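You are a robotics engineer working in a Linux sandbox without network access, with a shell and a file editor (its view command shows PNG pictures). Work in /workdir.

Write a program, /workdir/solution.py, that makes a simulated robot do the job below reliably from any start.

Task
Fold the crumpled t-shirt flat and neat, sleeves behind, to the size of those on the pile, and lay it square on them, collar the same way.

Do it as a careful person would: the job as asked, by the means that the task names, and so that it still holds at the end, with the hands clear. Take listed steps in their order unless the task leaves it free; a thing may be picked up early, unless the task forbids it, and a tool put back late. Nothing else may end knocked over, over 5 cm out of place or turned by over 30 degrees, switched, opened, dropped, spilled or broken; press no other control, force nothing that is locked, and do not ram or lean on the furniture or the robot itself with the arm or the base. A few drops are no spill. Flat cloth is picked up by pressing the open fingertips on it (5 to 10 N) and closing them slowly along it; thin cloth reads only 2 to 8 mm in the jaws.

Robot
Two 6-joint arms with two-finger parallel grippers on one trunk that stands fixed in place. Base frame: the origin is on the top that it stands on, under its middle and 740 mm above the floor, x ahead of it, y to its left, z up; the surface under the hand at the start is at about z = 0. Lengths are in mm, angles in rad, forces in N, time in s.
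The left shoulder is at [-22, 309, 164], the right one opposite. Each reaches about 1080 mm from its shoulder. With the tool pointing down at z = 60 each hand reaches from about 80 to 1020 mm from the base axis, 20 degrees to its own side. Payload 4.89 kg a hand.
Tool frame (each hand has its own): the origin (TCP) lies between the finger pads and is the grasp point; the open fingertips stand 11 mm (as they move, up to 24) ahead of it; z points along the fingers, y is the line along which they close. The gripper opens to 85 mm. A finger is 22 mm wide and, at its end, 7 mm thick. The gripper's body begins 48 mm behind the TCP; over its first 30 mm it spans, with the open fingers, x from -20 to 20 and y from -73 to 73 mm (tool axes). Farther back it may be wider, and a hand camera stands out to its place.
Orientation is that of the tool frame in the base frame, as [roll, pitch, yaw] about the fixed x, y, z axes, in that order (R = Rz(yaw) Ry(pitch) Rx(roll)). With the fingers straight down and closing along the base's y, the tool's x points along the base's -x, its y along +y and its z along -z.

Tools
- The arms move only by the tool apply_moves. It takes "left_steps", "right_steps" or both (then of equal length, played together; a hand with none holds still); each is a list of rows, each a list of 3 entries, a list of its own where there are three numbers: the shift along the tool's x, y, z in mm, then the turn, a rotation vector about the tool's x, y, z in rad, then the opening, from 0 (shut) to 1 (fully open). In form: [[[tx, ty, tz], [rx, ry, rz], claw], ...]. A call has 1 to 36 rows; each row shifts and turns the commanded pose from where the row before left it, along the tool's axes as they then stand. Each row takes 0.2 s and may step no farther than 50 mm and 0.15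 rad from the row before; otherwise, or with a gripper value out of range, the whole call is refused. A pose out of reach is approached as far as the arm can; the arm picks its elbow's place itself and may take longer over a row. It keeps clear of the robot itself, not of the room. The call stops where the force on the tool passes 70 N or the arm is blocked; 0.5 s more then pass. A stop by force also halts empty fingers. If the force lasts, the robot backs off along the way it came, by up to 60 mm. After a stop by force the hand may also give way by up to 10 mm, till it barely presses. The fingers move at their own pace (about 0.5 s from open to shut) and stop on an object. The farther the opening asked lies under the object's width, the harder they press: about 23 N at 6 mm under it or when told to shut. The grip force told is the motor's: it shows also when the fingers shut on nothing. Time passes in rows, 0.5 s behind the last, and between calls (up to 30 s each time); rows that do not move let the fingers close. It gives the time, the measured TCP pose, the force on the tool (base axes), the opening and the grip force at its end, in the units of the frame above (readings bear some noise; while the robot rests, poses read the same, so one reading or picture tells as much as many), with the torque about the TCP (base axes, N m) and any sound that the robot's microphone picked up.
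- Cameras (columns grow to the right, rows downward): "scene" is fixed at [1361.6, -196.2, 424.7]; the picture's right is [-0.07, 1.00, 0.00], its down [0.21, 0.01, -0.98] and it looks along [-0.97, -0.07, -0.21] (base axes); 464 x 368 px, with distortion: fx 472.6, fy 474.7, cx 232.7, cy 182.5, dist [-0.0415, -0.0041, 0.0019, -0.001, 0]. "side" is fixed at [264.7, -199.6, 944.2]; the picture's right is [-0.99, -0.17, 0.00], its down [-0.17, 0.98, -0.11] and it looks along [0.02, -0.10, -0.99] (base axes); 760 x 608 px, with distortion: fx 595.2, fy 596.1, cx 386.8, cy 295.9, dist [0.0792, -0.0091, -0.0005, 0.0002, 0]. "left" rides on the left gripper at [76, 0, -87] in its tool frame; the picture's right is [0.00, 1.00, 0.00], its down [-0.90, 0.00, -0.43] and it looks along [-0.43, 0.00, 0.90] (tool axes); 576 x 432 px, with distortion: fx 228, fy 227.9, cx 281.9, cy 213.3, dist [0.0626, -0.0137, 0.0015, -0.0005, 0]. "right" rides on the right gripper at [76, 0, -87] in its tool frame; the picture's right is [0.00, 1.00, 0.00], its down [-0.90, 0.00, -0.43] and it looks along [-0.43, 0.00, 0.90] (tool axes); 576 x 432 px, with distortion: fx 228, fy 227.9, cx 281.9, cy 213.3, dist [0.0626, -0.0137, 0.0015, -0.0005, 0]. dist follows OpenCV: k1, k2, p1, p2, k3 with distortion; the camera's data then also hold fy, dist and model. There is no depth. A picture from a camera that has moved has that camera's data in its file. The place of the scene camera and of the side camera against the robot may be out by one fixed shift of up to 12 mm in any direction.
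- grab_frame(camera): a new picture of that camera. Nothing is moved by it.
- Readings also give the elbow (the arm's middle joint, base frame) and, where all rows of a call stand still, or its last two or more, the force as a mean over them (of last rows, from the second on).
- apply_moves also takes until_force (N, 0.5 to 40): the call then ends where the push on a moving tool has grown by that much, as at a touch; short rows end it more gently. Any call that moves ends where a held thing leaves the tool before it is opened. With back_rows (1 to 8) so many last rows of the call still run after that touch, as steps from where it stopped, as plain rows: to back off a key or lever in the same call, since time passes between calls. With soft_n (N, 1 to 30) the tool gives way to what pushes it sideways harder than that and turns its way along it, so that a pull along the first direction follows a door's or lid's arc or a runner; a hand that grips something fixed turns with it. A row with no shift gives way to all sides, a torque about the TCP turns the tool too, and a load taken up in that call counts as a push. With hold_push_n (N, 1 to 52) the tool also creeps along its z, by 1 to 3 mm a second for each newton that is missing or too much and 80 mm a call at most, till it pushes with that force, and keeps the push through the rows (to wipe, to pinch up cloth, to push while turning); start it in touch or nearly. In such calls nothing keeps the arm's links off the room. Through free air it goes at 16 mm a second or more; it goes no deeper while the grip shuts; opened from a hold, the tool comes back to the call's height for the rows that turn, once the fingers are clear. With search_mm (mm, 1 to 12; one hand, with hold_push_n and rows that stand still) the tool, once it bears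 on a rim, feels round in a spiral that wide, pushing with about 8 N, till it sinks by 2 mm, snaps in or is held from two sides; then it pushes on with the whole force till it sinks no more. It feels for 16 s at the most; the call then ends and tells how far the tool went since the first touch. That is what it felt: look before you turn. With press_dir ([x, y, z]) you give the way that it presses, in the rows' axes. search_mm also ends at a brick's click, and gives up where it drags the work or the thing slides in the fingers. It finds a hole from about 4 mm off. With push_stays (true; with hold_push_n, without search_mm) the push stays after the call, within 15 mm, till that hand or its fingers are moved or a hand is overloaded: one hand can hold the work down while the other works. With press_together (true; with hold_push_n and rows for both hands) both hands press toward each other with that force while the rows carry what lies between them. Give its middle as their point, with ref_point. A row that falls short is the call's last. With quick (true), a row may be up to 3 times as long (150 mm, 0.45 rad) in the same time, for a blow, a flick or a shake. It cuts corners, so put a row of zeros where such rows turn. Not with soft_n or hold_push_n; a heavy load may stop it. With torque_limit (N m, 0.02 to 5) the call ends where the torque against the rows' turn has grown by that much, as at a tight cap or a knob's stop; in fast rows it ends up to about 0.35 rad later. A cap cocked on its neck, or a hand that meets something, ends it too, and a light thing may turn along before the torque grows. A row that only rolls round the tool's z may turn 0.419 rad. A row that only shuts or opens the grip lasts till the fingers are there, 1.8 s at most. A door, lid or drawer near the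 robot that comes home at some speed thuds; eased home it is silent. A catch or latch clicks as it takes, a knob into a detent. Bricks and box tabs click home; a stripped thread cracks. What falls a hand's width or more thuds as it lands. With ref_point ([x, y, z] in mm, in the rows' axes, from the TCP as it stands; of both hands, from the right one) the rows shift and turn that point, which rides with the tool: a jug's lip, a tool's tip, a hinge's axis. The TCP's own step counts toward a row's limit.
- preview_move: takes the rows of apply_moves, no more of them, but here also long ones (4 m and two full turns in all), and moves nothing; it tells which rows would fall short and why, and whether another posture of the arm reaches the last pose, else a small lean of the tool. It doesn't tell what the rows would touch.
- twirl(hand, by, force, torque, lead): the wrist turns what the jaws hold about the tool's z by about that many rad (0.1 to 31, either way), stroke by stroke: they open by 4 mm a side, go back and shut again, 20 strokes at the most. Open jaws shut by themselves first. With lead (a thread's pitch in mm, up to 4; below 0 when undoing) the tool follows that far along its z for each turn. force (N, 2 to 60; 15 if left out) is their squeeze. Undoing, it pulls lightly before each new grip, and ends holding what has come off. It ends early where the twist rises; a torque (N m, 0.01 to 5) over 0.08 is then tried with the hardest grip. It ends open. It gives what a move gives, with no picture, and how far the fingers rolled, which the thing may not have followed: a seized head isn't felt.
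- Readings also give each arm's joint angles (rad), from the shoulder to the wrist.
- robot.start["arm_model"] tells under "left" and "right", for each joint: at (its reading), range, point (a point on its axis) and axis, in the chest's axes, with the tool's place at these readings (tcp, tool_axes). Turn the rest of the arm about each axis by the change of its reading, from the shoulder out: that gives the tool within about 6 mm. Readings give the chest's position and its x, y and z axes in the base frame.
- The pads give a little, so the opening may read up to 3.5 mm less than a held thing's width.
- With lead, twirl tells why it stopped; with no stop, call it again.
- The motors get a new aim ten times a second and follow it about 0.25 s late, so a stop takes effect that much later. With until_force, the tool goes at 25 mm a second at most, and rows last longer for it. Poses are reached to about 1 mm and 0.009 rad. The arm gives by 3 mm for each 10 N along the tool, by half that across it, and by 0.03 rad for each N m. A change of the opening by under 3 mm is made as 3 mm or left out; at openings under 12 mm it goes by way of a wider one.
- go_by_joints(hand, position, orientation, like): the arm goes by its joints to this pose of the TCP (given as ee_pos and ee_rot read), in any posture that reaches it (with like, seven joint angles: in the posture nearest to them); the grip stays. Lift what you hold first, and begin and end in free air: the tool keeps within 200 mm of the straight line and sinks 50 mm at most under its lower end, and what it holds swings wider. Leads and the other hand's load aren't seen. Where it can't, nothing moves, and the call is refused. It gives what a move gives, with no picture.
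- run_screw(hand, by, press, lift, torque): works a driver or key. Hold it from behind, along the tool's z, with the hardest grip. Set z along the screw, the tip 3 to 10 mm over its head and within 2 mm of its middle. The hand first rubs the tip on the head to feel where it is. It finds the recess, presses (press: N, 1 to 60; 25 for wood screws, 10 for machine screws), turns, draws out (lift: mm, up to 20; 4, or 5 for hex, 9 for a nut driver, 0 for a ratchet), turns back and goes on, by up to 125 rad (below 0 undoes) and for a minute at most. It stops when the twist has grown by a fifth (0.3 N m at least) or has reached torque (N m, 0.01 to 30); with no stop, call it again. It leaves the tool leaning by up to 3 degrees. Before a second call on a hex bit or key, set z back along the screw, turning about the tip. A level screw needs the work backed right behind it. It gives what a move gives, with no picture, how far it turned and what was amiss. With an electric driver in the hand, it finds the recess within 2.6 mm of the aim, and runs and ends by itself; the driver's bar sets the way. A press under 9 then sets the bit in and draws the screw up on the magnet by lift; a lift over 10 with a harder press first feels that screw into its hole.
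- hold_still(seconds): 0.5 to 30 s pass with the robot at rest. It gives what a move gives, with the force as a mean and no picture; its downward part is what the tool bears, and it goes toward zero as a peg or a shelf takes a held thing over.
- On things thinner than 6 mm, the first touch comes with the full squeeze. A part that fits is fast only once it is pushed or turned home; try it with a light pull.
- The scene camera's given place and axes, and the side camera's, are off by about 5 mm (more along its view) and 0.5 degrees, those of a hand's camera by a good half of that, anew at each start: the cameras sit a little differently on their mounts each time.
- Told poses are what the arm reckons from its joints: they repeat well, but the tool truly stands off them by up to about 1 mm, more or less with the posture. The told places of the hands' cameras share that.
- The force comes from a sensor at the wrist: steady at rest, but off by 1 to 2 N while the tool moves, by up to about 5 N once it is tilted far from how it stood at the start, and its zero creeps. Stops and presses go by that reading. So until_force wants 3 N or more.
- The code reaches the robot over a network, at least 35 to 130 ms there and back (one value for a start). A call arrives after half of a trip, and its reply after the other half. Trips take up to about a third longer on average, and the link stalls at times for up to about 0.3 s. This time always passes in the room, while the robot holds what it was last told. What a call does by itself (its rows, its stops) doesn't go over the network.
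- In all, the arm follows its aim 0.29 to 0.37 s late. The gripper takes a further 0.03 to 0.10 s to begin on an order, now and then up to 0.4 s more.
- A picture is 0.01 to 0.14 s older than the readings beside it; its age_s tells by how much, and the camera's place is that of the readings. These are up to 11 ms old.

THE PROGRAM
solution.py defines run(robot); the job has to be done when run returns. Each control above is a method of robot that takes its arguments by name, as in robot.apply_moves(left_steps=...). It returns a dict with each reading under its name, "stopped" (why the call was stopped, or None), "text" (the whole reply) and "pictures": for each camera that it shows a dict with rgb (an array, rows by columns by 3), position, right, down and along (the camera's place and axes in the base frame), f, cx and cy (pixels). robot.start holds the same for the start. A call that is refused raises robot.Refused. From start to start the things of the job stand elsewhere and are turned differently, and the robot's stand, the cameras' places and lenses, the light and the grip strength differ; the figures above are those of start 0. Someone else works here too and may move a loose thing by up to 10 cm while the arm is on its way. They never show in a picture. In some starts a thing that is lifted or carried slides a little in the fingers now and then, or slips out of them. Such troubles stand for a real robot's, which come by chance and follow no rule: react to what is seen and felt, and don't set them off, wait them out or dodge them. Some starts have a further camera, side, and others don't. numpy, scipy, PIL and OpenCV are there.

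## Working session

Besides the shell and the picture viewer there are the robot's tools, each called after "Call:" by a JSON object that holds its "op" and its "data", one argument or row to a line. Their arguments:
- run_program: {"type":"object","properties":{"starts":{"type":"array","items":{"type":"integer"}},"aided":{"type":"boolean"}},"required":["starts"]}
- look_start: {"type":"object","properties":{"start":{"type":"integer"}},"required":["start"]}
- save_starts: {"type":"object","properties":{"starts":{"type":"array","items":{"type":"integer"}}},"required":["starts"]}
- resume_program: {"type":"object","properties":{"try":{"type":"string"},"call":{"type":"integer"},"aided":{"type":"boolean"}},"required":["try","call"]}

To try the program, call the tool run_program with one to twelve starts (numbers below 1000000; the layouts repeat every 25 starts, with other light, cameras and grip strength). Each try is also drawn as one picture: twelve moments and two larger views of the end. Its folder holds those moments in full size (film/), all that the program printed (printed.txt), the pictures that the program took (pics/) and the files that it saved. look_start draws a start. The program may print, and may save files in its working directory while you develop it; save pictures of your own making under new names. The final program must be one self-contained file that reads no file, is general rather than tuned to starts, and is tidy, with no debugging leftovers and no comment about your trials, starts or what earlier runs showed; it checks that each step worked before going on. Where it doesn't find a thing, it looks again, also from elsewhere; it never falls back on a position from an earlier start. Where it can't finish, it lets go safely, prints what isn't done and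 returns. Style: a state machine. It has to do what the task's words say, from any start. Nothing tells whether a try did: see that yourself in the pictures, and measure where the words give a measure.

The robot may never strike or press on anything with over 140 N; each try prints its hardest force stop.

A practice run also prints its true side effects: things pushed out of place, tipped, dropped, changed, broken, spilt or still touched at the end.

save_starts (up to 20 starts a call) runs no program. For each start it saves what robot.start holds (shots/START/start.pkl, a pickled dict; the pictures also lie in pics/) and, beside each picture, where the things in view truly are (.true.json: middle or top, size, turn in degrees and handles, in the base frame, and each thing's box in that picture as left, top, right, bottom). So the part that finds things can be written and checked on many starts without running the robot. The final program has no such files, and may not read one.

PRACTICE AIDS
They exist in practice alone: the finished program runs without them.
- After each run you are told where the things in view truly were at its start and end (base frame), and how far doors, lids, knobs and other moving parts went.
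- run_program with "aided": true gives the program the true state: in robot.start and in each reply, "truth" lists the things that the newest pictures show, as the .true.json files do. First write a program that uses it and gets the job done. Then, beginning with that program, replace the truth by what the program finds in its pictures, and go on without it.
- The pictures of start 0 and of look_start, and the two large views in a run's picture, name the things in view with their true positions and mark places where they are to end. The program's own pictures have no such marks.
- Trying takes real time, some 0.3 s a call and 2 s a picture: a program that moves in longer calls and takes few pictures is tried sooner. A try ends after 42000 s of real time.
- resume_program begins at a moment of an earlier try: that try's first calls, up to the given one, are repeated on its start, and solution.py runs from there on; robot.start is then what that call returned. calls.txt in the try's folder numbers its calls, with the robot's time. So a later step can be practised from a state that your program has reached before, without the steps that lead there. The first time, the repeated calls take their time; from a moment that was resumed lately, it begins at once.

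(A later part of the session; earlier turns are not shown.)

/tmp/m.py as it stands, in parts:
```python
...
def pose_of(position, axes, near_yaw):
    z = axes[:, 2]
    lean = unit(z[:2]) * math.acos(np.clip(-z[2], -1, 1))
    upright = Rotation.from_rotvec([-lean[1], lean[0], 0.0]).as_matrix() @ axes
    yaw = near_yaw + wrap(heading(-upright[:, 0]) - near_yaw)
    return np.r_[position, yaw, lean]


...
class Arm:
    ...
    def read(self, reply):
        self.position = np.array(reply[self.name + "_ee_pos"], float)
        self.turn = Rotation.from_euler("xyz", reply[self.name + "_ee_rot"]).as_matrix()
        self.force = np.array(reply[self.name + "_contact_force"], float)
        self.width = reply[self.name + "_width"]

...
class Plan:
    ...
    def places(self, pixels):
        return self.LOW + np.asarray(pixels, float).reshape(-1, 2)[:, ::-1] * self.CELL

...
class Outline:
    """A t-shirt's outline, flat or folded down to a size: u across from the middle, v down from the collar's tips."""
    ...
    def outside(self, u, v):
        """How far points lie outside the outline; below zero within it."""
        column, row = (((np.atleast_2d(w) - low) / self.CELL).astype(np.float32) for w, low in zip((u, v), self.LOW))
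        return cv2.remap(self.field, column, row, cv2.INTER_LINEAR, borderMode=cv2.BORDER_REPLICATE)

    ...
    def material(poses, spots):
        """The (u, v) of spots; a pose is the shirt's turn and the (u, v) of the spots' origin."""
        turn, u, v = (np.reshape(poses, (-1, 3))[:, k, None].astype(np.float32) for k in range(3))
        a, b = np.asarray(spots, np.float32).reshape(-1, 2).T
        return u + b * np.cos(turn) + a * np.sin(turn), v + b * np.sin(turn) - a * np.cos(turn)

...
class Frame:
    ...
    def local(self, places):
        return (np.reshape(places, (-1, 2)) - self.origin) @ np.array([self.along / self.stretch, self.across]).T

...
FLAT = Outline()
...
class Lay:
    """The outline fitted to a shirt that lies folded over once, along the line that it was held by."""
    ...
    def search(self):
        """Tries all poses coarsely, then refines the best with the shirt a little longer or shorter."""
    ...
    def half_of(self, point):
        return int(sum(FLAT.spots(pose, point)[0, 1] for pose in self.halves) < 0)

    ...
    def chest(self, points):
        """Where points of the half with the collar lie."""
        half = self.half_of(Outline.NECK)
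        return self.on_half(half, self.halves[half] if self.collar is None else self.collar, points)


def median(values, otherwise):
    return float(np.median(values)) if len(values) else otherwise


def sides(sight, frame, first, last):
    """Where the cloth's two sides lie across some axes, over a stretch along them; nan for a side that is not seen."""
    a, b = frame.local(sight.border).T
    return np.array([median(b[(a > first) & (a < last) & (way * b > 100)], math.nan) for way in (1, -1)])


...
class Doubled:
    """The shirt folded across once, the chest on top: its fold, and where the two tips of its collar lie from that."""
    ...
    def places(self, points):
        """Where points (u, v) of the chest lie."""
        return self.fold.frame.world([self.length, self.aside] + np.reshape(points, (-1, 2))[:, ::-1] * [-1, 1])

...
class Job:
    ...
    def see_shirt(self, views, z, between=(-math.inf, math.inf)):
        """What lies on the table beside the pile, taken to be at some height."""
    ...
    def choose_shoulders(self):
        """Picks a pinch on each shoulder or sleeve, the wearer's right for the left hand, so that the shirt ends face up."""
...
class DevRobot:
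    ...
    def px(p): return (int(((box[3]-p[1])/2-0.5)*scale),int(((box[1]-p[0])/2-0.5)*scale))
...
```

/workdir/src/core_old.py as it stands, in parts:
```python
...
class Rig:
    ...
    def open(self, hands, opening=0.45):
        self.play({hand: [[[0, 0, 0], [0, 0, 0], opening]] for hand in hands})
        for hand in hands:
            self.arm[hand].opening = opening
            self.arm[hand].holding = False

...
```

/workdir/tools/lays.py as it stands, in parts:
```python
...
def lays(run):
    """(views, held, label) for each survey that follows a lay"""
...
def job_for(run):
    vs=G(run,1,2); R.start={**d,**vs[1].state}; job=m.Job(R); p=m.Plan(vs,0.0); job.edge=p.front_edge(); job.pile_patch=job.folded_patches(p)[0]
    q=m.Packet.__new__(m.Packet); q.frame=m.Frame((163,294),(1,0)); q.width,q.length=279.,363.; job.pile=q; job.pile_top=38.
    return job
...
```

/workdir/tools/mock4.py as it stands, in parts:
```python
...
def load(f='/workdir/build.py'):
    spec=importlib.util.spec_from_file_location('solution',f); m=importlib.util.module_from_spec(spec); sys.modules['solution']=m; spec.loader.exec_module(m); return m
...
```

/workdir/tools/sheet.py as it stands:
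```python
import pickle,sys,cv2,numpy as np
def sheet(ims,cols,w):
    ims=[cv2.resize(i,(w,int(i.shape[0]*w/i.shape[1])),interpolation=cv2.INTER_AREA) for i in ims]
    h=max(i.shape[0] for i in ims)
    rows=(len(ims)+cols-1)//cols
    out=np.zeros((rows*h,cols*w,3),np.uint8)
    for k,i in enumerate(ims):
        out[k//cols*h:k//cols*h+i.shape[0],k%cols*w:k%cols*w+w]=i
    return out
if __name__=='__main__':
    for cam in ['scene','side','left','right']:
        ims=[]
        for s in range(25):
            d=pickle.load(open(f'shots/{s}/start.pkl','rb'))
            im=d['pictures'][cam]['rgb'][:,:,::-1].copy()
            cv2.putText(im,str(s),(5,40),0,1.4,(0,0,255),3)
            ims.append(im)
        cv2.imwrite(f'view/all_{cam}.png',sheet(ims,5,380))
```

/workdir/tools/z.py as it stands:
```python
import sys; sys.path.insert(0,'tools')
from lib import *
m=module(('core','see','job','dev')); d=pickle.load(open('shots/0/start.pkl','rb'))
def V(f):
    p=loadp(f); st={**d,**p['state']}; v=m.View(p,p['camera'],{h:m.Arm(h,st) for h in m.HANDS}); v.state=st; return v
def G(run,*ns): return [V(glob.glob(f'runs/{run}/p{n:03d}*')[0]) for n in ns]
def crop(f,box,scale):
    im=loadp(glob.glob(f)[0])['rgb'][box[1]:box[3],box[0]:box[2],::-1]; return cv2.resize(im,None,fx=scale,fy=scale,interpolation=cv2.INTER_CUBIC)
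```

View /workdir/view/a.png

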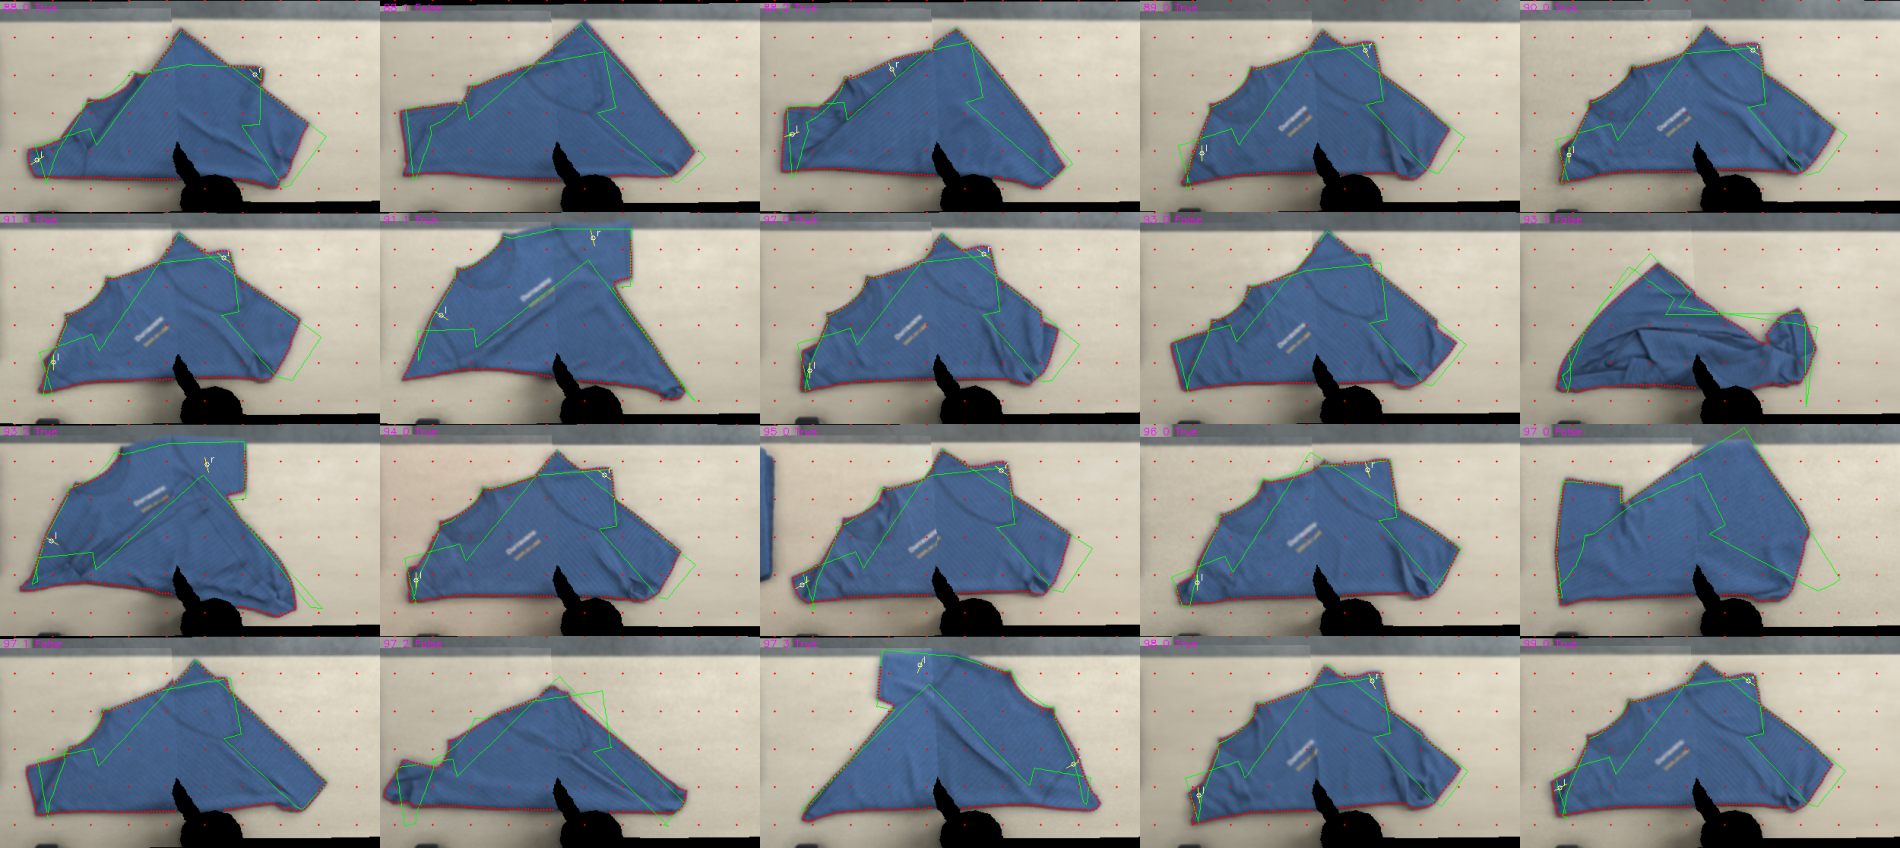

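```bash
cd /workdir; cat > tools/t49.py <<'E'
exec(open('tools/lays.py').read())
it=pickle.load(open('view/sides.pkl','rb'))
us,vs=np.meshgrid(np.arange(-130,131.),np.arange(-10,150.)); acc=[]
for r,n,t,l,b,rim,mid,im in it:
    if r[:3]!='024': continue
    job=job_for(r); job.see_shirt(G(r,n),4.0); D=m.Doubled(job.sight); P=job.sight.plan
    w=D.places(np.c_[us.ravel(),vs.ravel()]); px=((w-P.LOW)/2).astype('f4')
    acc.append(cv2.remap(P.colour,px[:,1].reshape(us.shape),px[:,0].reshape(us.shape),cv2.INTER_LINEAR))
    acc[-1]/=np.median(acc[-1][120:],axis=(0,1))
A=np.mean(acc,0); print(A[20:140:4,125:136].mean(1).round(2).T)
im=cv2.resize(np.clip((A.mean(2)-0.7)/0.5*255,0,255).astype('u1'),None,fx=4,fy=4)
im=cv2.cvtColor(im,cv2.COLOR_GRAY2BGR)
for u in range(-120,121,20):
    for v in range(0,141,20): cv2.circle(im,((u+130)*4,(v+10)*4),1,(0,0,255),-1)
cv2.imwrite('view/a.png',im)
E
python3 tools/t49.py
```

```text
[[2.62 2.18 1.16 0.99 0.98 0.97 0.93 0.94 0.95 1.   1.   1.01 1.01 1.
  1.   0.99 0.98 0.95 0.93 0.91 0.93 0.94 0.94 0.9  0.93 0.95 1.   1.02
  1.03 1.01]
 [1.82 1.58 1.03 0.97 0.97 0.96 0.91 0.92 0.94 1.   1.   1.01 1.01 1.01
  1.01 0.99 0.98 0.95 0.92 0.91 0.92 0.92 0.92 0.89 0.92 0.94 1.   1.02
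  1.03 1.01]
 [1.22 1.16 0.93 0.96 0.96 0.94 0.9  0.91 0.94 0.99 1.   1.01 1.01 1.01
  1.01 0.99 0.98 0.95 0.92 0.9  0.92 0.91 0.91 0.88 0.91 0.94 1.   1.02
  1.02 1.02]]
```

View /workdir/view/a.png

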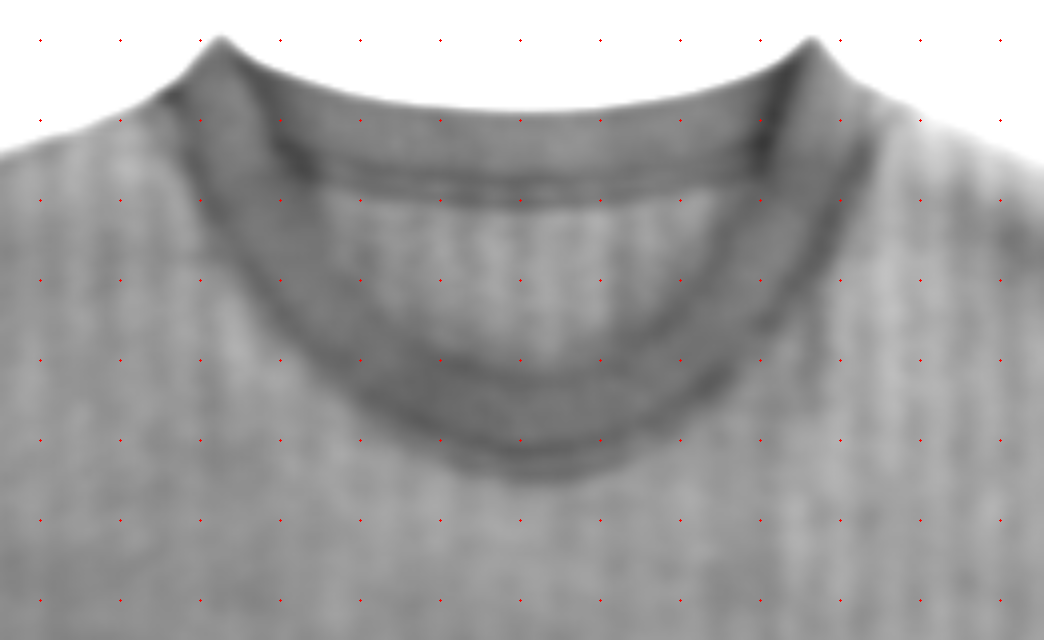

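```bash
cd /workdir; cat > tools/t50.py <<'E'
exec(open('tools/lays.py').read())
import ast
out=[]
us,vs=np.meshgrid(np.arange(-140,141.,2),np.arange(-20,261.,2))
for run in sorted(os.listdir('runs')):
    if run[:3] not in('019','020','021','022','023','024'): continue
    try:
        job=job_for(run); LL=lays(run)
    except Exception as e: continue
    log=open(f'runs/{run}/log.txt').read()
    for k,(pics,ends,lab) in enumerate(LL):
        try:
            vs_=G(run,*pics); job.see_shirt(vs_,4.0)
            for a in job.rig.arm.values(): a.read(vs_[-1].state); a.pose=m.pose_of(a.position,a.turn,0.)
            job.lay=lay=m.Lay(job.sight,ends); job.missed=[]
            t=ast.literal_eval(re.search(r'pic %d \w+ survey (.*)'%pics[-1],log)[1])[0]
        except Exception as e: print(run,k,'skip',e); continue
        if lay.misfit>0.5: continue
        half=lay.half_of(m.Outline.NECK)
        loc=lay.crease.local(np.array(t)[2:4,:2]); i=int(np.argmax(loc[:,1]))
        u=m.FLAT.material(lay.halves[half],loc[i]*lay.MIRROR[half])[0][0,0]
        true_right=np.sign(u)*(1 if i==1 else -1)
        neck,below,aside=lay.chest([(0,0),(0,1),(1,0)]); if_front=np.sign(np.linalg.det([neck-below,aside-neck]))
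        P=job.sight.plan; w=lay.chest(np.c_[us.ravel(),vs.ravel()]); px=((w-P.LOW)/2).astype('f4')
        img=cv2.remap(P.colour,px[:,1].reshape(us.shape),px[:,0].reshape(us.shape),cv2.INTER_LINEAR)
        clear=m.FLAT.outside(*m.FLAT.material(lay.halves[1-half],lay.crease.local(w)*lay.MIRROR[1-half]))[0].reshape(us.shape) if False else np.array([m.FLAT.outside(*m.FLAT.material(lay.halves[1-half],lay.crease.local(r)*lay.MIRROR[1-half]))[0] for r in w.reshape(*us.shape,2)])
        ok=job.choose_shoulders()
        out.append(dict(run=run,k=k,front=true_right==if_front,got=lay.right_side*true_right,img=img,clear=clear,ok=ok,collar=lay.collar is not None,mis=lay.misfit))
        print(run,k,'front',out[-1]['front'],'got',out[-1]['got'],'pair',ok,'collar',lay.collar is not None,flush=True)
pickle.dump(out,open('view/collars.pkl','wb'))
E
time python3 tools/t50.py 2>&1 | tail -100
```

```text
020_start49 0 front False got 0.0 pair True collar True
020_start49 1 front True got -0.0 pair False collar False
020_start49 2 front False got 0.0 pair True collar True
021_start50 0 front False got 0.0 pair True collar True
021_start50 1 front False got 0.0 pair False collar True
021_start50 2 front True got 1.0 pair False collar True
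021_start50 3 front False got 0.0 pair False collar True
021_start51 0 front False got 0.0 pair True collar True
021_start51 1 front False got 0.0 pair False collar True
021_start51 2 front False got 0.0 pair False collar False
021_start51 3 front True got -0.0 pair False collar True
021_start51 4 front False got 0.0 pair False collar True
021_start52 0 front False got 0.0 pair True collar True
021_start52 1 front False got 0.0 pair False collar True
021_start52 2 front True got -0.0 pair False collar True
021_start52 3 front False got 0.0 pair False collar True
021_start53 0 front False got 0.0 pair True collar True
021_start53 2 front False got 0.0 pair True collar True
021_start53 3 front False got 0.0 pair False collar False
021_start54 0 front False got 0.0 pair True collar True
021_start54 1 front True got -0.0 pair True collar False
021_start54 2 front False got 0.0 pair False collar True
021_start54 3 front True got -0.0 pair False collar True
021_start54 4 front False got 0.0 pair False collar True
021_start55 0 front False got 0.0 pair True collar True
021_start55 1 front False got 0.0 pair False collar True
021_start55 2 front True got -0.0 pair False collar True
021_start55 3 front False got 0.0 pair False collar True
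021_start56 0 front False got 0.0 pair True collar True
021_start56 1 front False got 0.0 pair False collar True
021_start56 2 front False got 0.0 pair True collar True
021_start56 3 front True got -0.0 pair False collar True
021_start58 0 front False got 0.0 pair True collar True
021_start58 1 front False got 0.0 pair False collar True
021_start58 2 front False got 1.0 pair False collar True
021_start59 0 front False got 0.0 pair True collar True
021_start59 2 front False got 1.0 pair False collar True
021_start59 3 front True got 1.0 pair False collar True
021_start60 0 front False got 0.0 pair True collar True
021_start60 1 front False got 0.0 pair True collar False
021_start60 2 front False got 0.0 pair True collar True
021_start61 0 front False got 0.0 pair True collar True
021_start61 1 front False got 0.0 pair False collar True
021_start61 3 front False got 0.0 pair False collar True
021_start61 4 front True got -0.0 pair False collar False
021_start62 0 front False got 0.0 pair True collar True
021_start62 2 front False got 0.0 pair False collar True
021_start62 4 front True got -0.0 pair False collar True
022_start63 0 front True got 1.0 pair True collar True
022_start64 0 front True got 1.0 pair False collar True
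022_start65 0 front True got 1.0 pair True collar True
022_start65 1 front False got 0.0 pair True collar False
022_start66 0 front True got 1.0 pair True collar True
022_start68 0 front True got 1.0 pair True collar True
022_start69 0 front True got 1.0 pair True collar True
022_start69 1 front False got 0.0 pair False collar True
022_start70 0 front True got 1.0 pair False collar True
022_start70 1 front True got -0.0 pair False collar False
022_start71 0 front True got 1.0 pair True collar True
022_start71 1 front False got 0.0 pair False collar False
022_start72 0 front True got 1.0 pair True collar True
022_start72 1 front True got 1.0 pair False collar False
022_start73 0 front True got 1.0 pair True collar True
022_start73 1 front True got 1.0 pair True collar False
022_start74 0 front True got -0.0 pair True collar True
022_start74 1 front False got 0.0 pair True collar True
023_start75 0 front True got 1.0 pair True collar True
023_start75 1 front True got 1.0 pair True collar True
023_start76 0 front True got 1.0 pair True collar True
023_start76 1 front False got 0.0 pair False collar False
023_start77 0 front True got 1.0 pair True collar True
023_start78 0 front True got 1.0 pair False collar True
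023_start79 0 front True got 1.0 pair True collar True
023_start80 0 front True got 1.0 pair True collar True
023_start81 0 front True got 1.0 pair False collar True
023_start83 0 front True got 1.0 pair True collar True
023_start84 0 front True got 1.0 pair True collar True
023_start85 0 front True got 1.0 pair True collar True
023_start85 1 front True got 1.0 pair True collar True
023_start85 2 front True got -0.0 pair True collar False
023_start86 0 front True got 1.0 pair True collar True
023_start87 0 front True got 1.0 pair True collar True
024_start88 0 front True got -0.0 pair True collar True
024_start88 1 front False got 0.0 pair False collar False
024_start88 2 front True got -0.0 pair True collar False
024_start89 0 front True got 1.0 pair True collar True
024_start90 0 front True got 1.0 pair True collar True
024_start91 0 front True got 1.0 pair True collar True
024_start91 1 front True got 1.0 pair True collar True
024_start92 0 front True got 1.0 pair True collar True
024_start93 0 front True got 1.0 pair False collar True
024_start93 2 front True got 1.0 pair True collar True
024_start94 0 front True got 1.0 pair True collar True
024_start95 0 front True got 1.0 pair True collar True
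024_start96 0 front True got 1.0 pair True collar True
024_start97 0 front False got 0.0 pair False collar False
024_start97 1 front False got 0.0 pair False collar True
024_start97 3 front False got 0.0 pair True collar True
024_start98 0 front True got 1.0 pair True collar True
024_start99 0 front True got 1.0 pair True collar True
real	2m53.126s
user	4m22.915s
sys	0m7.957s
```

```bash
cd /workdir; cat > tools/t51.py <<'E'
import pickle,numpy as np,cv2,sys
sys.path.insert(0,'tools')
from sheet import sheet
out=pickle.load(open('view/collars.pkl','rb'))
def samp(img,u,v): return cv2.remap(img.astype('f4'),((u+140)/2).astype('f4')[None],((v+20)/2).astype('f4')[None],cv2.INTER_LINEAR)[0]
ang=np.radians(np.linspace(-62,62,25))
def score(o):
    L=cv2.GaussianBlur(np.log(o['img'].sum(2)+1e-3),(0,0),1.2); best=[]
    for du in (-6,0,6):
      for dv in (-8,-4,0,4,8):
        ring=lambda g,img=L:samp(img,(78+g)*np.sin(ang)+du,(97+g)*np.cos(ang)+dv)
        d=(ring(-22)+ring(22))/2-(ring(-4)+ring(4))/2
        best.append(np.median(d))
    return max(best),(samp(o['clear'],78*np.sin(ang),97*np.cos(ang))>5).mean()
ims=[]
rows=[(o,*score(o)) for o in out]
for f in (True,False):
    print('front',f)
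    print('  known  ',sorted((round(s*100,1),round(c,1)) for o,s,c in rows if o['front']==f and o['got']!=0 and o['ok']))
    print('  unknown',sorted((round(s*100,1),round(c,1)) for o,s,c in rows if o['front']==f and o['got']==0 and o['ok']))
    print('  nopair ',sorted((round(s*100,1),round(c,1)) for o,s,c in rows if o['front']==f and not o['ok']))
print('wrong',[(o['run'],o['k']) for o in out if o['got']<0])
for o,s,c in rows:
    if o['got']==0 and o['ok']:
        im=np.clip(o['img']/np.median(o['img'][60:],axis=(0,1))*110,0,255).astype('u1')[:,:,::-1].copy(); im=cv2.resize(im,None,fx=2,fy=2)
        im=np.clip((im.astype('f4')-60)*2.2,0,255).astype('u1')
        for cc in cv2.findContours((cv2.resize(o['clear'],None,fx=2,fy=2)>0).astype('u1'),cv2.RETR_LIST,cv2.CHAIN_APPROX_NONE)[0]: cv2.polylines(im,[cc],True,(0,255,0),1)
        cv2.putText(im,f"{o['run'][-2:]}.{o['k']} {'F' if o['front'] else 'B'} {s*100:.1f} {c:.1f}",(4,14),0,0.5,(255,0,255),1); ims.append(im)
cv2.imwrite('view/a.png',sheet(ims,7,270))
E
python3 tools/t51.py | sed 's/np.float[0-9]*//g'
```

```text
front True
  known   [((-0.5), (1.0)), ((0.7), (0.6)), ((4.5), (0.7)), ((5.1), (0.2)), ((5.4), (0.4)), ((5.7), (0.8)), ((5.8), (1.0)), ((6.3), (0.6)), ((6.3), (0.7)), ((6.4), (0.9)), ((6.5), (1.0)), ((6.7), (0.4)), ((6.8), (1.0)), ((6.8), (1.0)), ((6.9), (1.0)), ((7.0), (0.6)), ((7.0), (0.9)), ((7.1), (0.3)), ((7.2), (0.6)), ((7.2), (0.6)), ((7.4), (0.0)), ((7.5), (0.9)), ((7.5), (1.0)), ((7.6), (0.3)), ((7.6), (0.6)), ((7.7), (0.6)), ((7.7), (1.0)), ((7.8), (0.6)), ((7.8), (1.0)), ((7.8), (1.0)), ((7.9), (0.7)), ((8.0), (0.6)), ((8.3), (1.0)), ((8.6), (0.8))]
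  unknown [((-0.5), (0.2)), ((0.6), (0.2)), ((3.6), (0.2)), ((6.2), (0.0)), ((337.0), (0.4))]
  nopair  [((-0.2), (1.0)), ((0.0), (0.0)), ((0.4), (0.0)), ((0.6), (0.0)), ((0.6), (0.0)), ((0.6), (0.0)), ((0.7), (0.0)), ((1.3), (1.0)), ((1.4), (0.0)), ((1.5), (0.0)), ((1.7), (1.0)), ((3.2), (0.5)), ((3.3), (0.6)), ((4.7), (0.1)), ((5.5), (0.5)), ((6.1), (1.0)), ((6.2), (1.0)), ((6.4), (0.2)), ((6.5), (0.9)), ((6.6), (0.2)), ((6.9), (0.4)), ((7.0), (1.0)), ((7.1), (1.0)), ((7.3), (0.4)), ((7.4), (1.0)), ((7.7), (1.0)), ((7.8), (0.6)), ((7.9), (0.4)), ((8.0), (0.4)), ((10.3), (0.0))]
front False
  known   []
  unknown [((-1.1), (1.0)), ((-0.2), (0.2)), ((-0.1), (0.2)), ((0.3), (1.0)), ((0.5), (0.2)), ((0.6), (0.2)), ((0.8), (0.2)), ((0.8), (1.0)), ((0.8), (1.0)), ((0.9), (0.3)), ((1.0), (0.0)), ((1.0), (0.3)), ((1.2), (0.2)), ((1.2), (0.2)), ((1.2), (0.4)), ((1.2), (1.0)), ((1.3), (0.2)), ((1.4), (1.0)), ((1.6), (1.0)), ((1.8), (0.3)), ((1.8), (0.3)), ((1.9), (0.4)), ((2.1), (0.9)), ((2.2), (0.2)), ((2.2), (0.2)), ((2.3), (0.3)), ((2.3), (0.3)), ((2.3), (0.3)), ((2.5), (0.3)), ((2.6), (0.4)), ((2.6), (0.7)), ((2.7), (0.2)), ((2.8), (0.3)), ((2.8), (0.3)), ((3.0), (1.0)), ((3.1), (0.3)), ((3.2), (0.4)), ((3.5), (0.3)), ((3.5), (1.0)), ((3.9), (0.2)), ((4.1), (0.3)), ((4.1), (0.8)), ((4.2), (0.0)), ((4.8), (0.3)), ((4.9), (0.3)), ((5.4), (0.4)), ((5.8), (0.2)), ((7.2), (0.3)), ((8.3), (0.6))]
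  nopair  [((-4.0), (0.0)), ((0.0), (0.2)), ((0.2), (0.0)), ((0.2), (0.5)), ((0.3), (0.2)), ((0.4), (1.0)), ((0.7), (0.1)), ((0.7), (1.0)), ((0.8), (0.0)), ((0.8), (1.0)), ((0.9), (0.2)), ((0.9), (0.6)), ((1.1), (0.2)), ((1.2), (0.1)), ((1.3), (1.0)), ((1.4), (1.0)), ((1.8), (0.2)), ((1.8), (1.0)), ((1.8), (1.0)), ((1.9), (0.3)), ((2.0), (1.0)), ((2.0), (1.0)), ((2.2), (0.8)), ((2.2), (0.8)), ((2.3), (0.2)), ((2.3), (1.0)), ((2.3), (1.0)), ((2.3), (1.0)), ((2.5), (0.7)), ((2.6), (0.4)), ((2.7), (1.0)), ((3.5), (0.2)), ((3.6), (0.4)), ((3.7), (1.0)), ((13.2), (0.0))]
wrong [('019_start31', 1)]/workdir/tools/t51.py:25: RuntimeWarning: divide by zero encountered in divide
  im=np.clip(o['img']/np.median(o['img'][60:],axis=(0,1))*110,0,255).astype('u1')[:,:,::-1].copy(); im=cv2.resize(im,None,fx=2,fy=2)
/workdir/tools/t51.py:25: RuntimeWarning: invalid value encountered in divide
  im=np.clip(o['img']/np.median(o['img'][60:],axis=(0,1))*110,0,255).astype('u1')[:,:,::-1].copy(); im=cv2.resize(im,None,fx=2,fy=2)
/workdir/tools/t51.py:25: RuntimeWarning: invalid value encountered in cast
  im=np.clip(o['img']/np.median(o['img'][60:],axis=(0,1))*110,0,255).astype('u1')[:,:,::-1].copy(); im=cv2.resize(im,None,fx=2,fy=2)
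```

View /workdir/view/a.png

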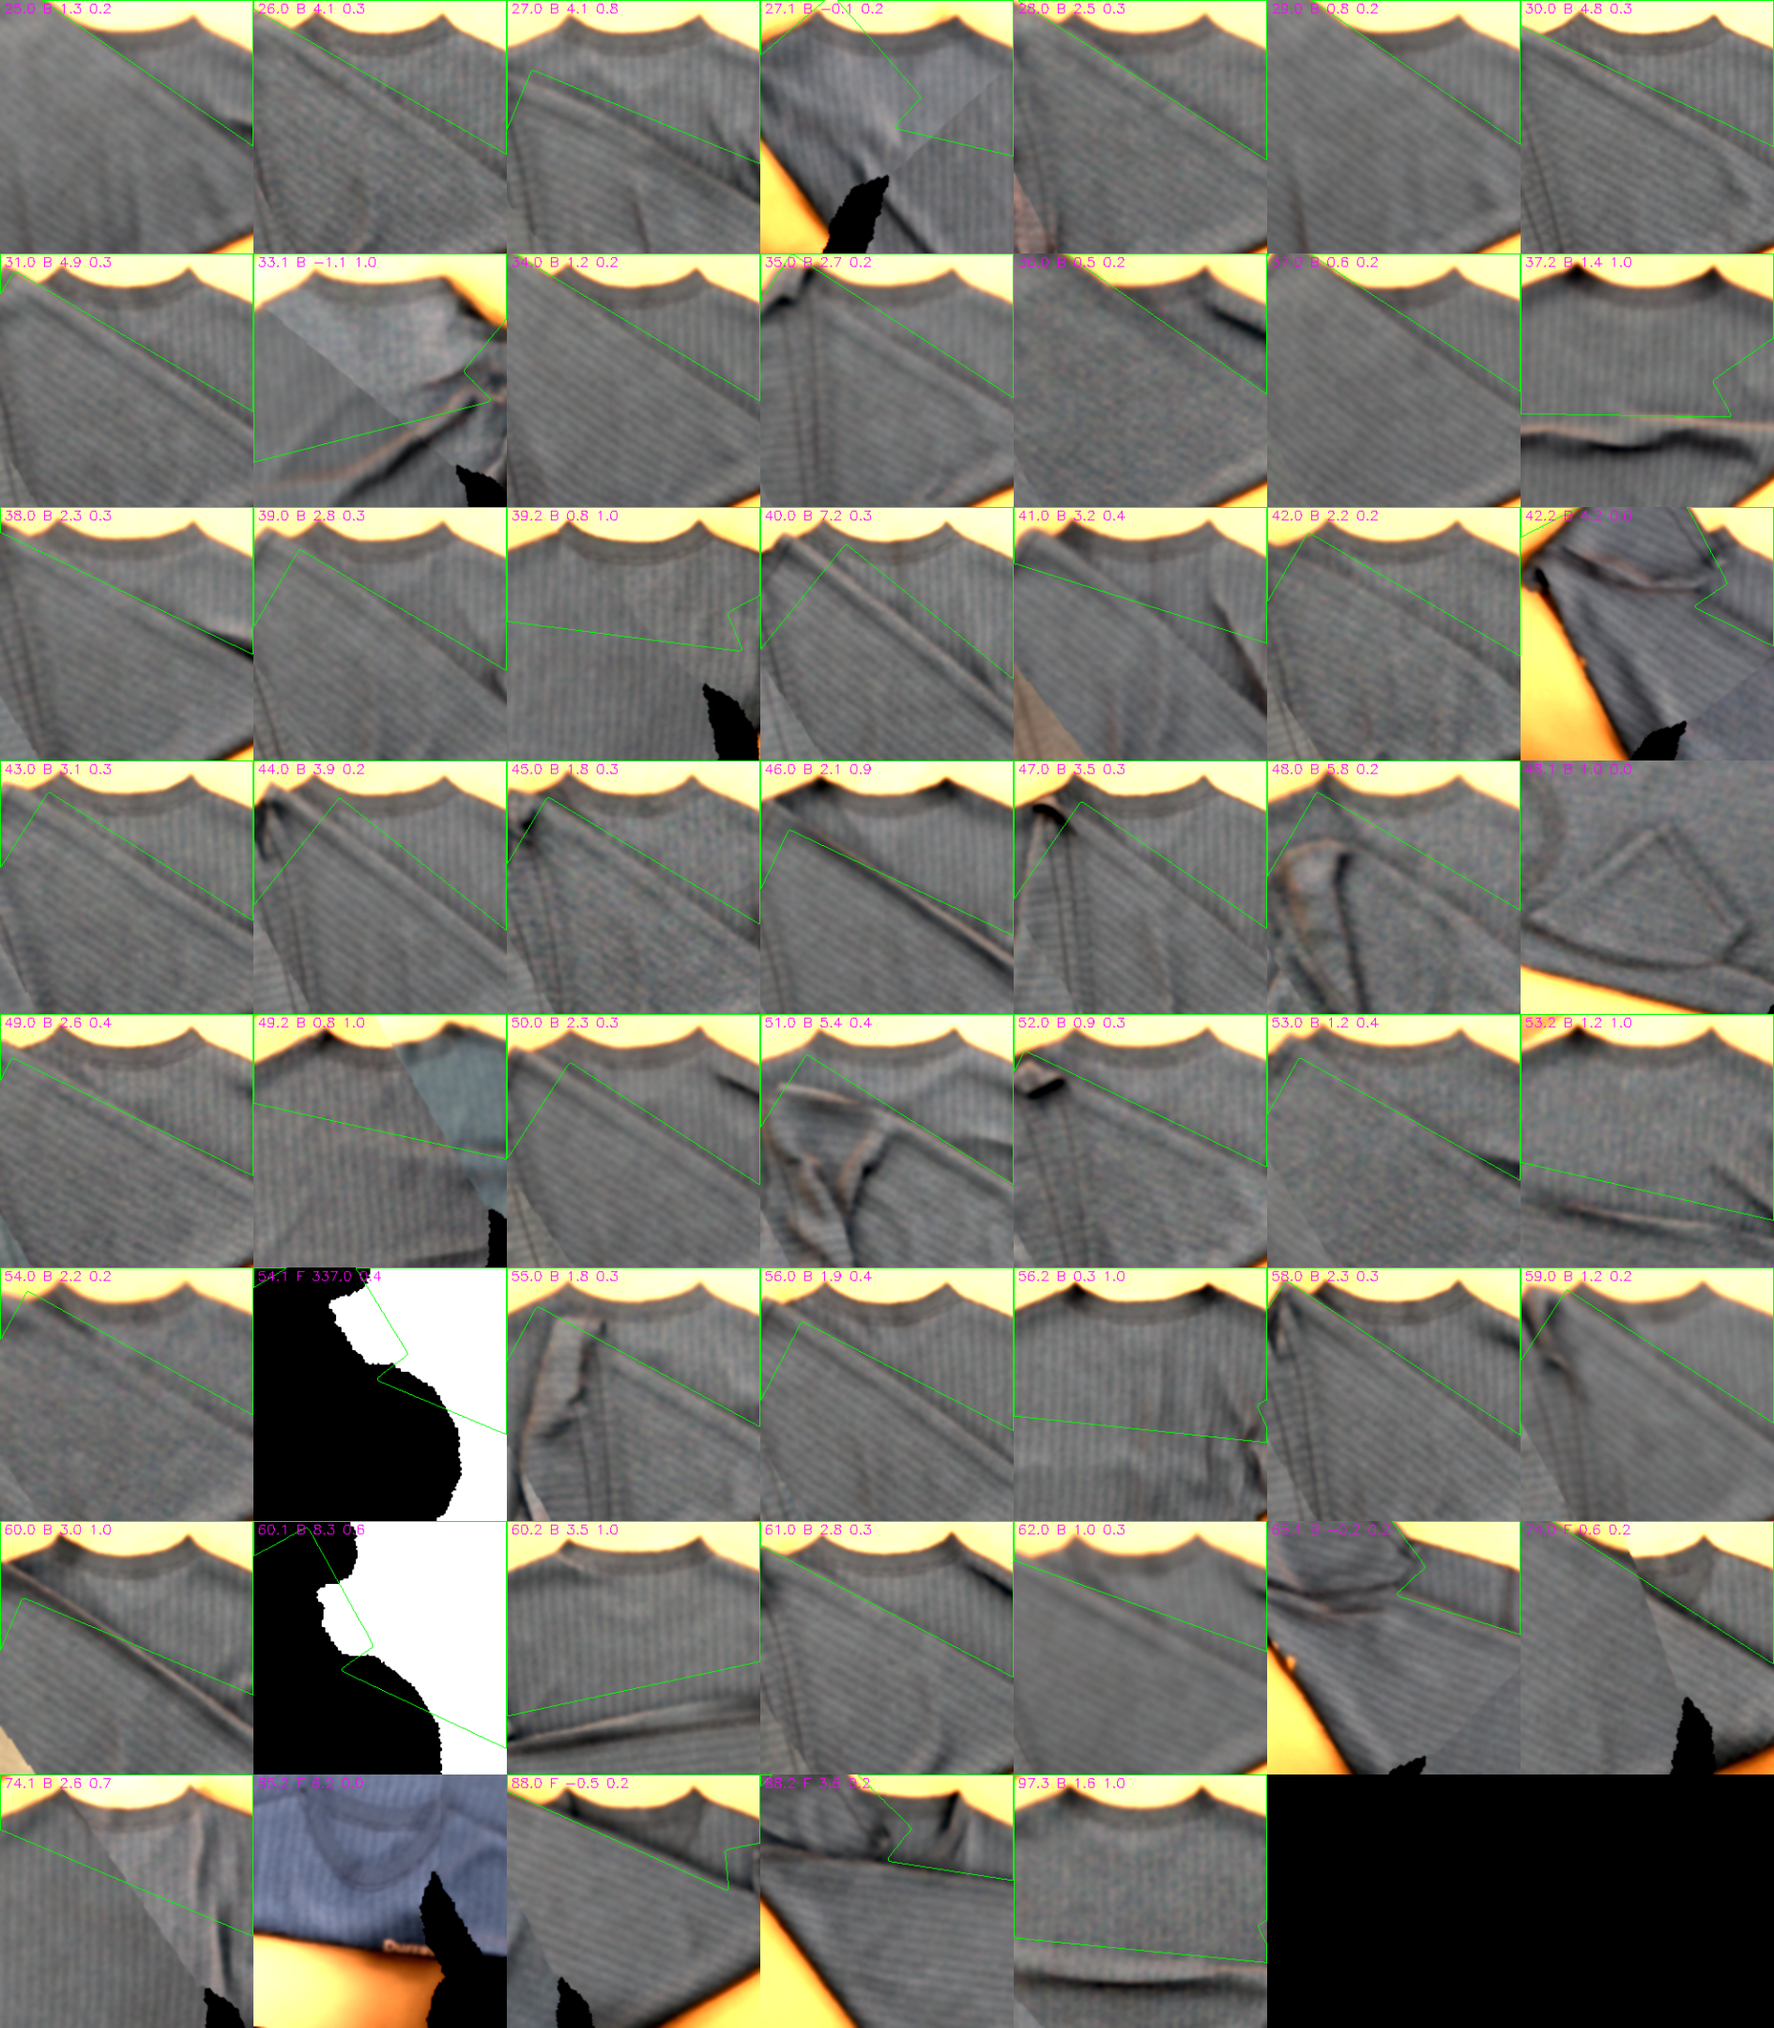

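```bash
cd /workdir; cat > tools/t52.py <<'E'
import pickle,numpy as np,cv2,sys
out=pickle.load(open('view/collars.pkl','rb'))
def samp(img,u,v): return cv2.remap(img.astype('f4'),((u+140)/2).astype('f4')[None],((v+20)/2).astype('f4')[None],cv2.INTER_NEAREST)[0]
def score(o,amax,margin,shifts,mode):
    ang=np.radians(np.linspace(-amax,amax,41))
    L=np.log(o['img'].sum(2)+1e-3); best=[]
    ring=lambda g,img=L,du=0,dv=0:samp(img,(78+g)*np.sin(ang)+du,(97+g)*np.cos(ang)+dv)
    on=(ring(0,o['clear'])>margin)&(ring(22,o['clear'])>margin)
    if on.sum()<4: return np.nan,on.sum()
    for du,dv in shifts:
        r=lambda *gs:np.mean([ring(g,L,du,dv) for g in gs],0)
        d=r(20,24,28)-r(-6,-2,2,6) if mode else (r(-24,-20)+r(20,24))/2-r(-6,-2,2,6)
        best.append(np.median(d[on]))
    return max(best)*100,on.sum()
for amax in (62,70):
  for margin in (0,10):
    for mode in (0,1):
      for shifts in ([(0,0)],[(0,-6),(0,0),(0,6)]):
        rows=[(o,*score(o,amax,margin,shifts,mode)) for o in out if o['collar']]
        F=np.array([s for o,s,c in rows if o['front']]); B=np.array([s for o,s,c in rows if not o['front']])
        th=min(np.arange(1,8,.25),key=lambda t:(F<t).sum()+(B>=t).sum())
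        print(amax,margin,mode,len(shifts),'th',th,'F wrong',(F<th).sum(),'/',len(F),'nan',np.isnan(F).sum(),'B wrong',(B>=th).sum(),'/',len(B),'nan',np.isnan(B).sum())
rows=[(o,*score(o,66,5,[(0,0)],1)) for o in out]
for f in (1,0):
  for col in (1,0):
    print(f,col,' '.join(f"{s:.1f}({c}{'p' if o['got'] else ''})" for o,s,c in sorted(rows,key=lambda r:np.nan_to_num(r[1],nan=-99)) if o['front']==f and o['collar']==col))
E
python3 tools/t52.py
```

```text
62 0 0 1 th 4.0 F wrong 13 / 54 nan 2 B wrong 1 / 71 nan 2
62 0 0 3 th 3.25 F wrong 7 / 54 nan 2 B wrong 4 / 71 nan 2
62 0 1 1 th 5.25 F wrong 9 / 54 nan 2 B wrong 0 / 71 nan 2
62 0 1 3 th 4.75 F wrong 6 / 54 nan 2 B wrong 2 / 71 nan 2
62 10 0 1 th 3.0 F wrong 12 / 54 nan 7 B wrong 3 / 71 nan 3
62 10 0 3 th 3.0 F wrong 8 / 54 nan 7 B wrong 5 / 71 nan 3
62 10 1 1 th 2.25 F wrong 7 / 54 nan 7 B wrong 3 / 71 nan 3
62 10 1 3 th 5.75 F wrong 6 / 54 nan 7 B wrong 1 / 71 nan 3
70 0 0 1 th 3.25 F wrong 14 / 54 nan 1 B wrong 2 / 71 nan 1
70 0 0 3 th 4.0 F wrong 11 / 54 nan 1 B wrong 1 / 71 nan 1
70 0 1 1 th 2.75 F wrong 6 / 54 nan 1 B wrong 4 / 71 nan 1
70 0 1 3 th 6.75 F wrong 8 / 54 nan 1 B wrong 0 / 71 nan 1
70 10 0 1 th 2.25 F wrong 11 / 54 nan 5 B wrong 6 / 71 nan 1
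70 10 0 3 th 3.0 F wrong 9 / 54 nan 5 B wrong 4 / 71 nan 1
70 10 1 1 th 3.0 F wrong 6 / 54 nan 5 B wrong 3 / 71 nan 1
70 10 1 3 th 6.75 F wrong 8 / 54 nan 5 B wrong 0 / 71 nan 1
1 1 nan(0) nan(3p) nan(3p) nan(2p) nan(2p) -2.9(41p) -1.8(28) -1.1(41) -0.5(12p) 0.0(11p) 0.0(41) 2.6(41) 3.3(7) 3.6(19p) 4.2(7) 5.8(35) 7.4(23) 7.6(41p) 7.6(41p) 7.7(24p) 8.4(41p) 8.5(14p) 8.9(15p) 9.7(41p) 9.9(21p) 10.1(17) 10.2(16p) 10.5(12p) 11.0(8p) 11.0(23p) 11.0(20p) 11.2(14p) 11.3(7p) 11.4(20p) 11.5(17p) 11.6(15p) 11.6(15p) 11.7(12p) 11.8(9p) 11.9(38p) 12.0(6p) 12.2(8p) 12.2(8p) 12.5(12p) 13.1(15p) 13.1(8p) 13.3(9p) 13.6(16p) 14.2(7p) 14.6(14p) 14.9(16p) 16.5(17p) 16.9(8p) 20.8(5p)
1 0 nan(0) nan(0) nan(0) nan(0) nan(0) nan(0) nan(0) nan(0) nan(0p) nan(0) 0.4(15) 3.1(13) 4.6(10p) 7.3(41p) 12.7(6)
0 1 nan(0) -2.9(11) -2.8(41) -2.7(10) -2.6(11) -2.5(7) -1.8(11) -1.6(12) -1.6(10) -1.5(11) -1.5(8) -1.4(7) -1.2(9) -1.2(22) -1.1(19) -1.0(11) -0.9(41p) -0.9(11) -0.9(11) -0.9(9) -0.9(11) -0.7(10) -0.6(12) -0.5(8) -0.4(7) -0.4(30) -0.3(23) -0.3(41) -0.3(41) -0.2(16) -0.2(11) -0.2(11) -0.0(14) -0.0(9) 0.0(39) 0.1(7) 0.1(41p) 0.1(12) 0.1(18) 0.1(41) 0.2(10) 0.3(12) 0.3(13) 0.4(19) 0.4(20) 0.4(7) 0.5(41) 0.5(41) 0.5(13) 0.6(10) 0.6(11) 0.7(35) 0.7(41) 0.7(41p) 0.8(9) 0.8(11) 0.9(18) 1.2(41) 1.3(37) 1.6(41) 1.6(10) 1.6(41p) 1.6(10) 1.7(41) 1.7(41) 2.5(7) 2.7(12) 4.8(4) 4.9(22) 5.0(4) 6.3(6)
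0 0 nan(0p) nan(0) nan(0) nan(0) nan(3) nan(0) -2.0(6) 1.1(41p) 3.6(5) 7.2(7) 10.3(4) 10.3(7) 10.9(21)
```

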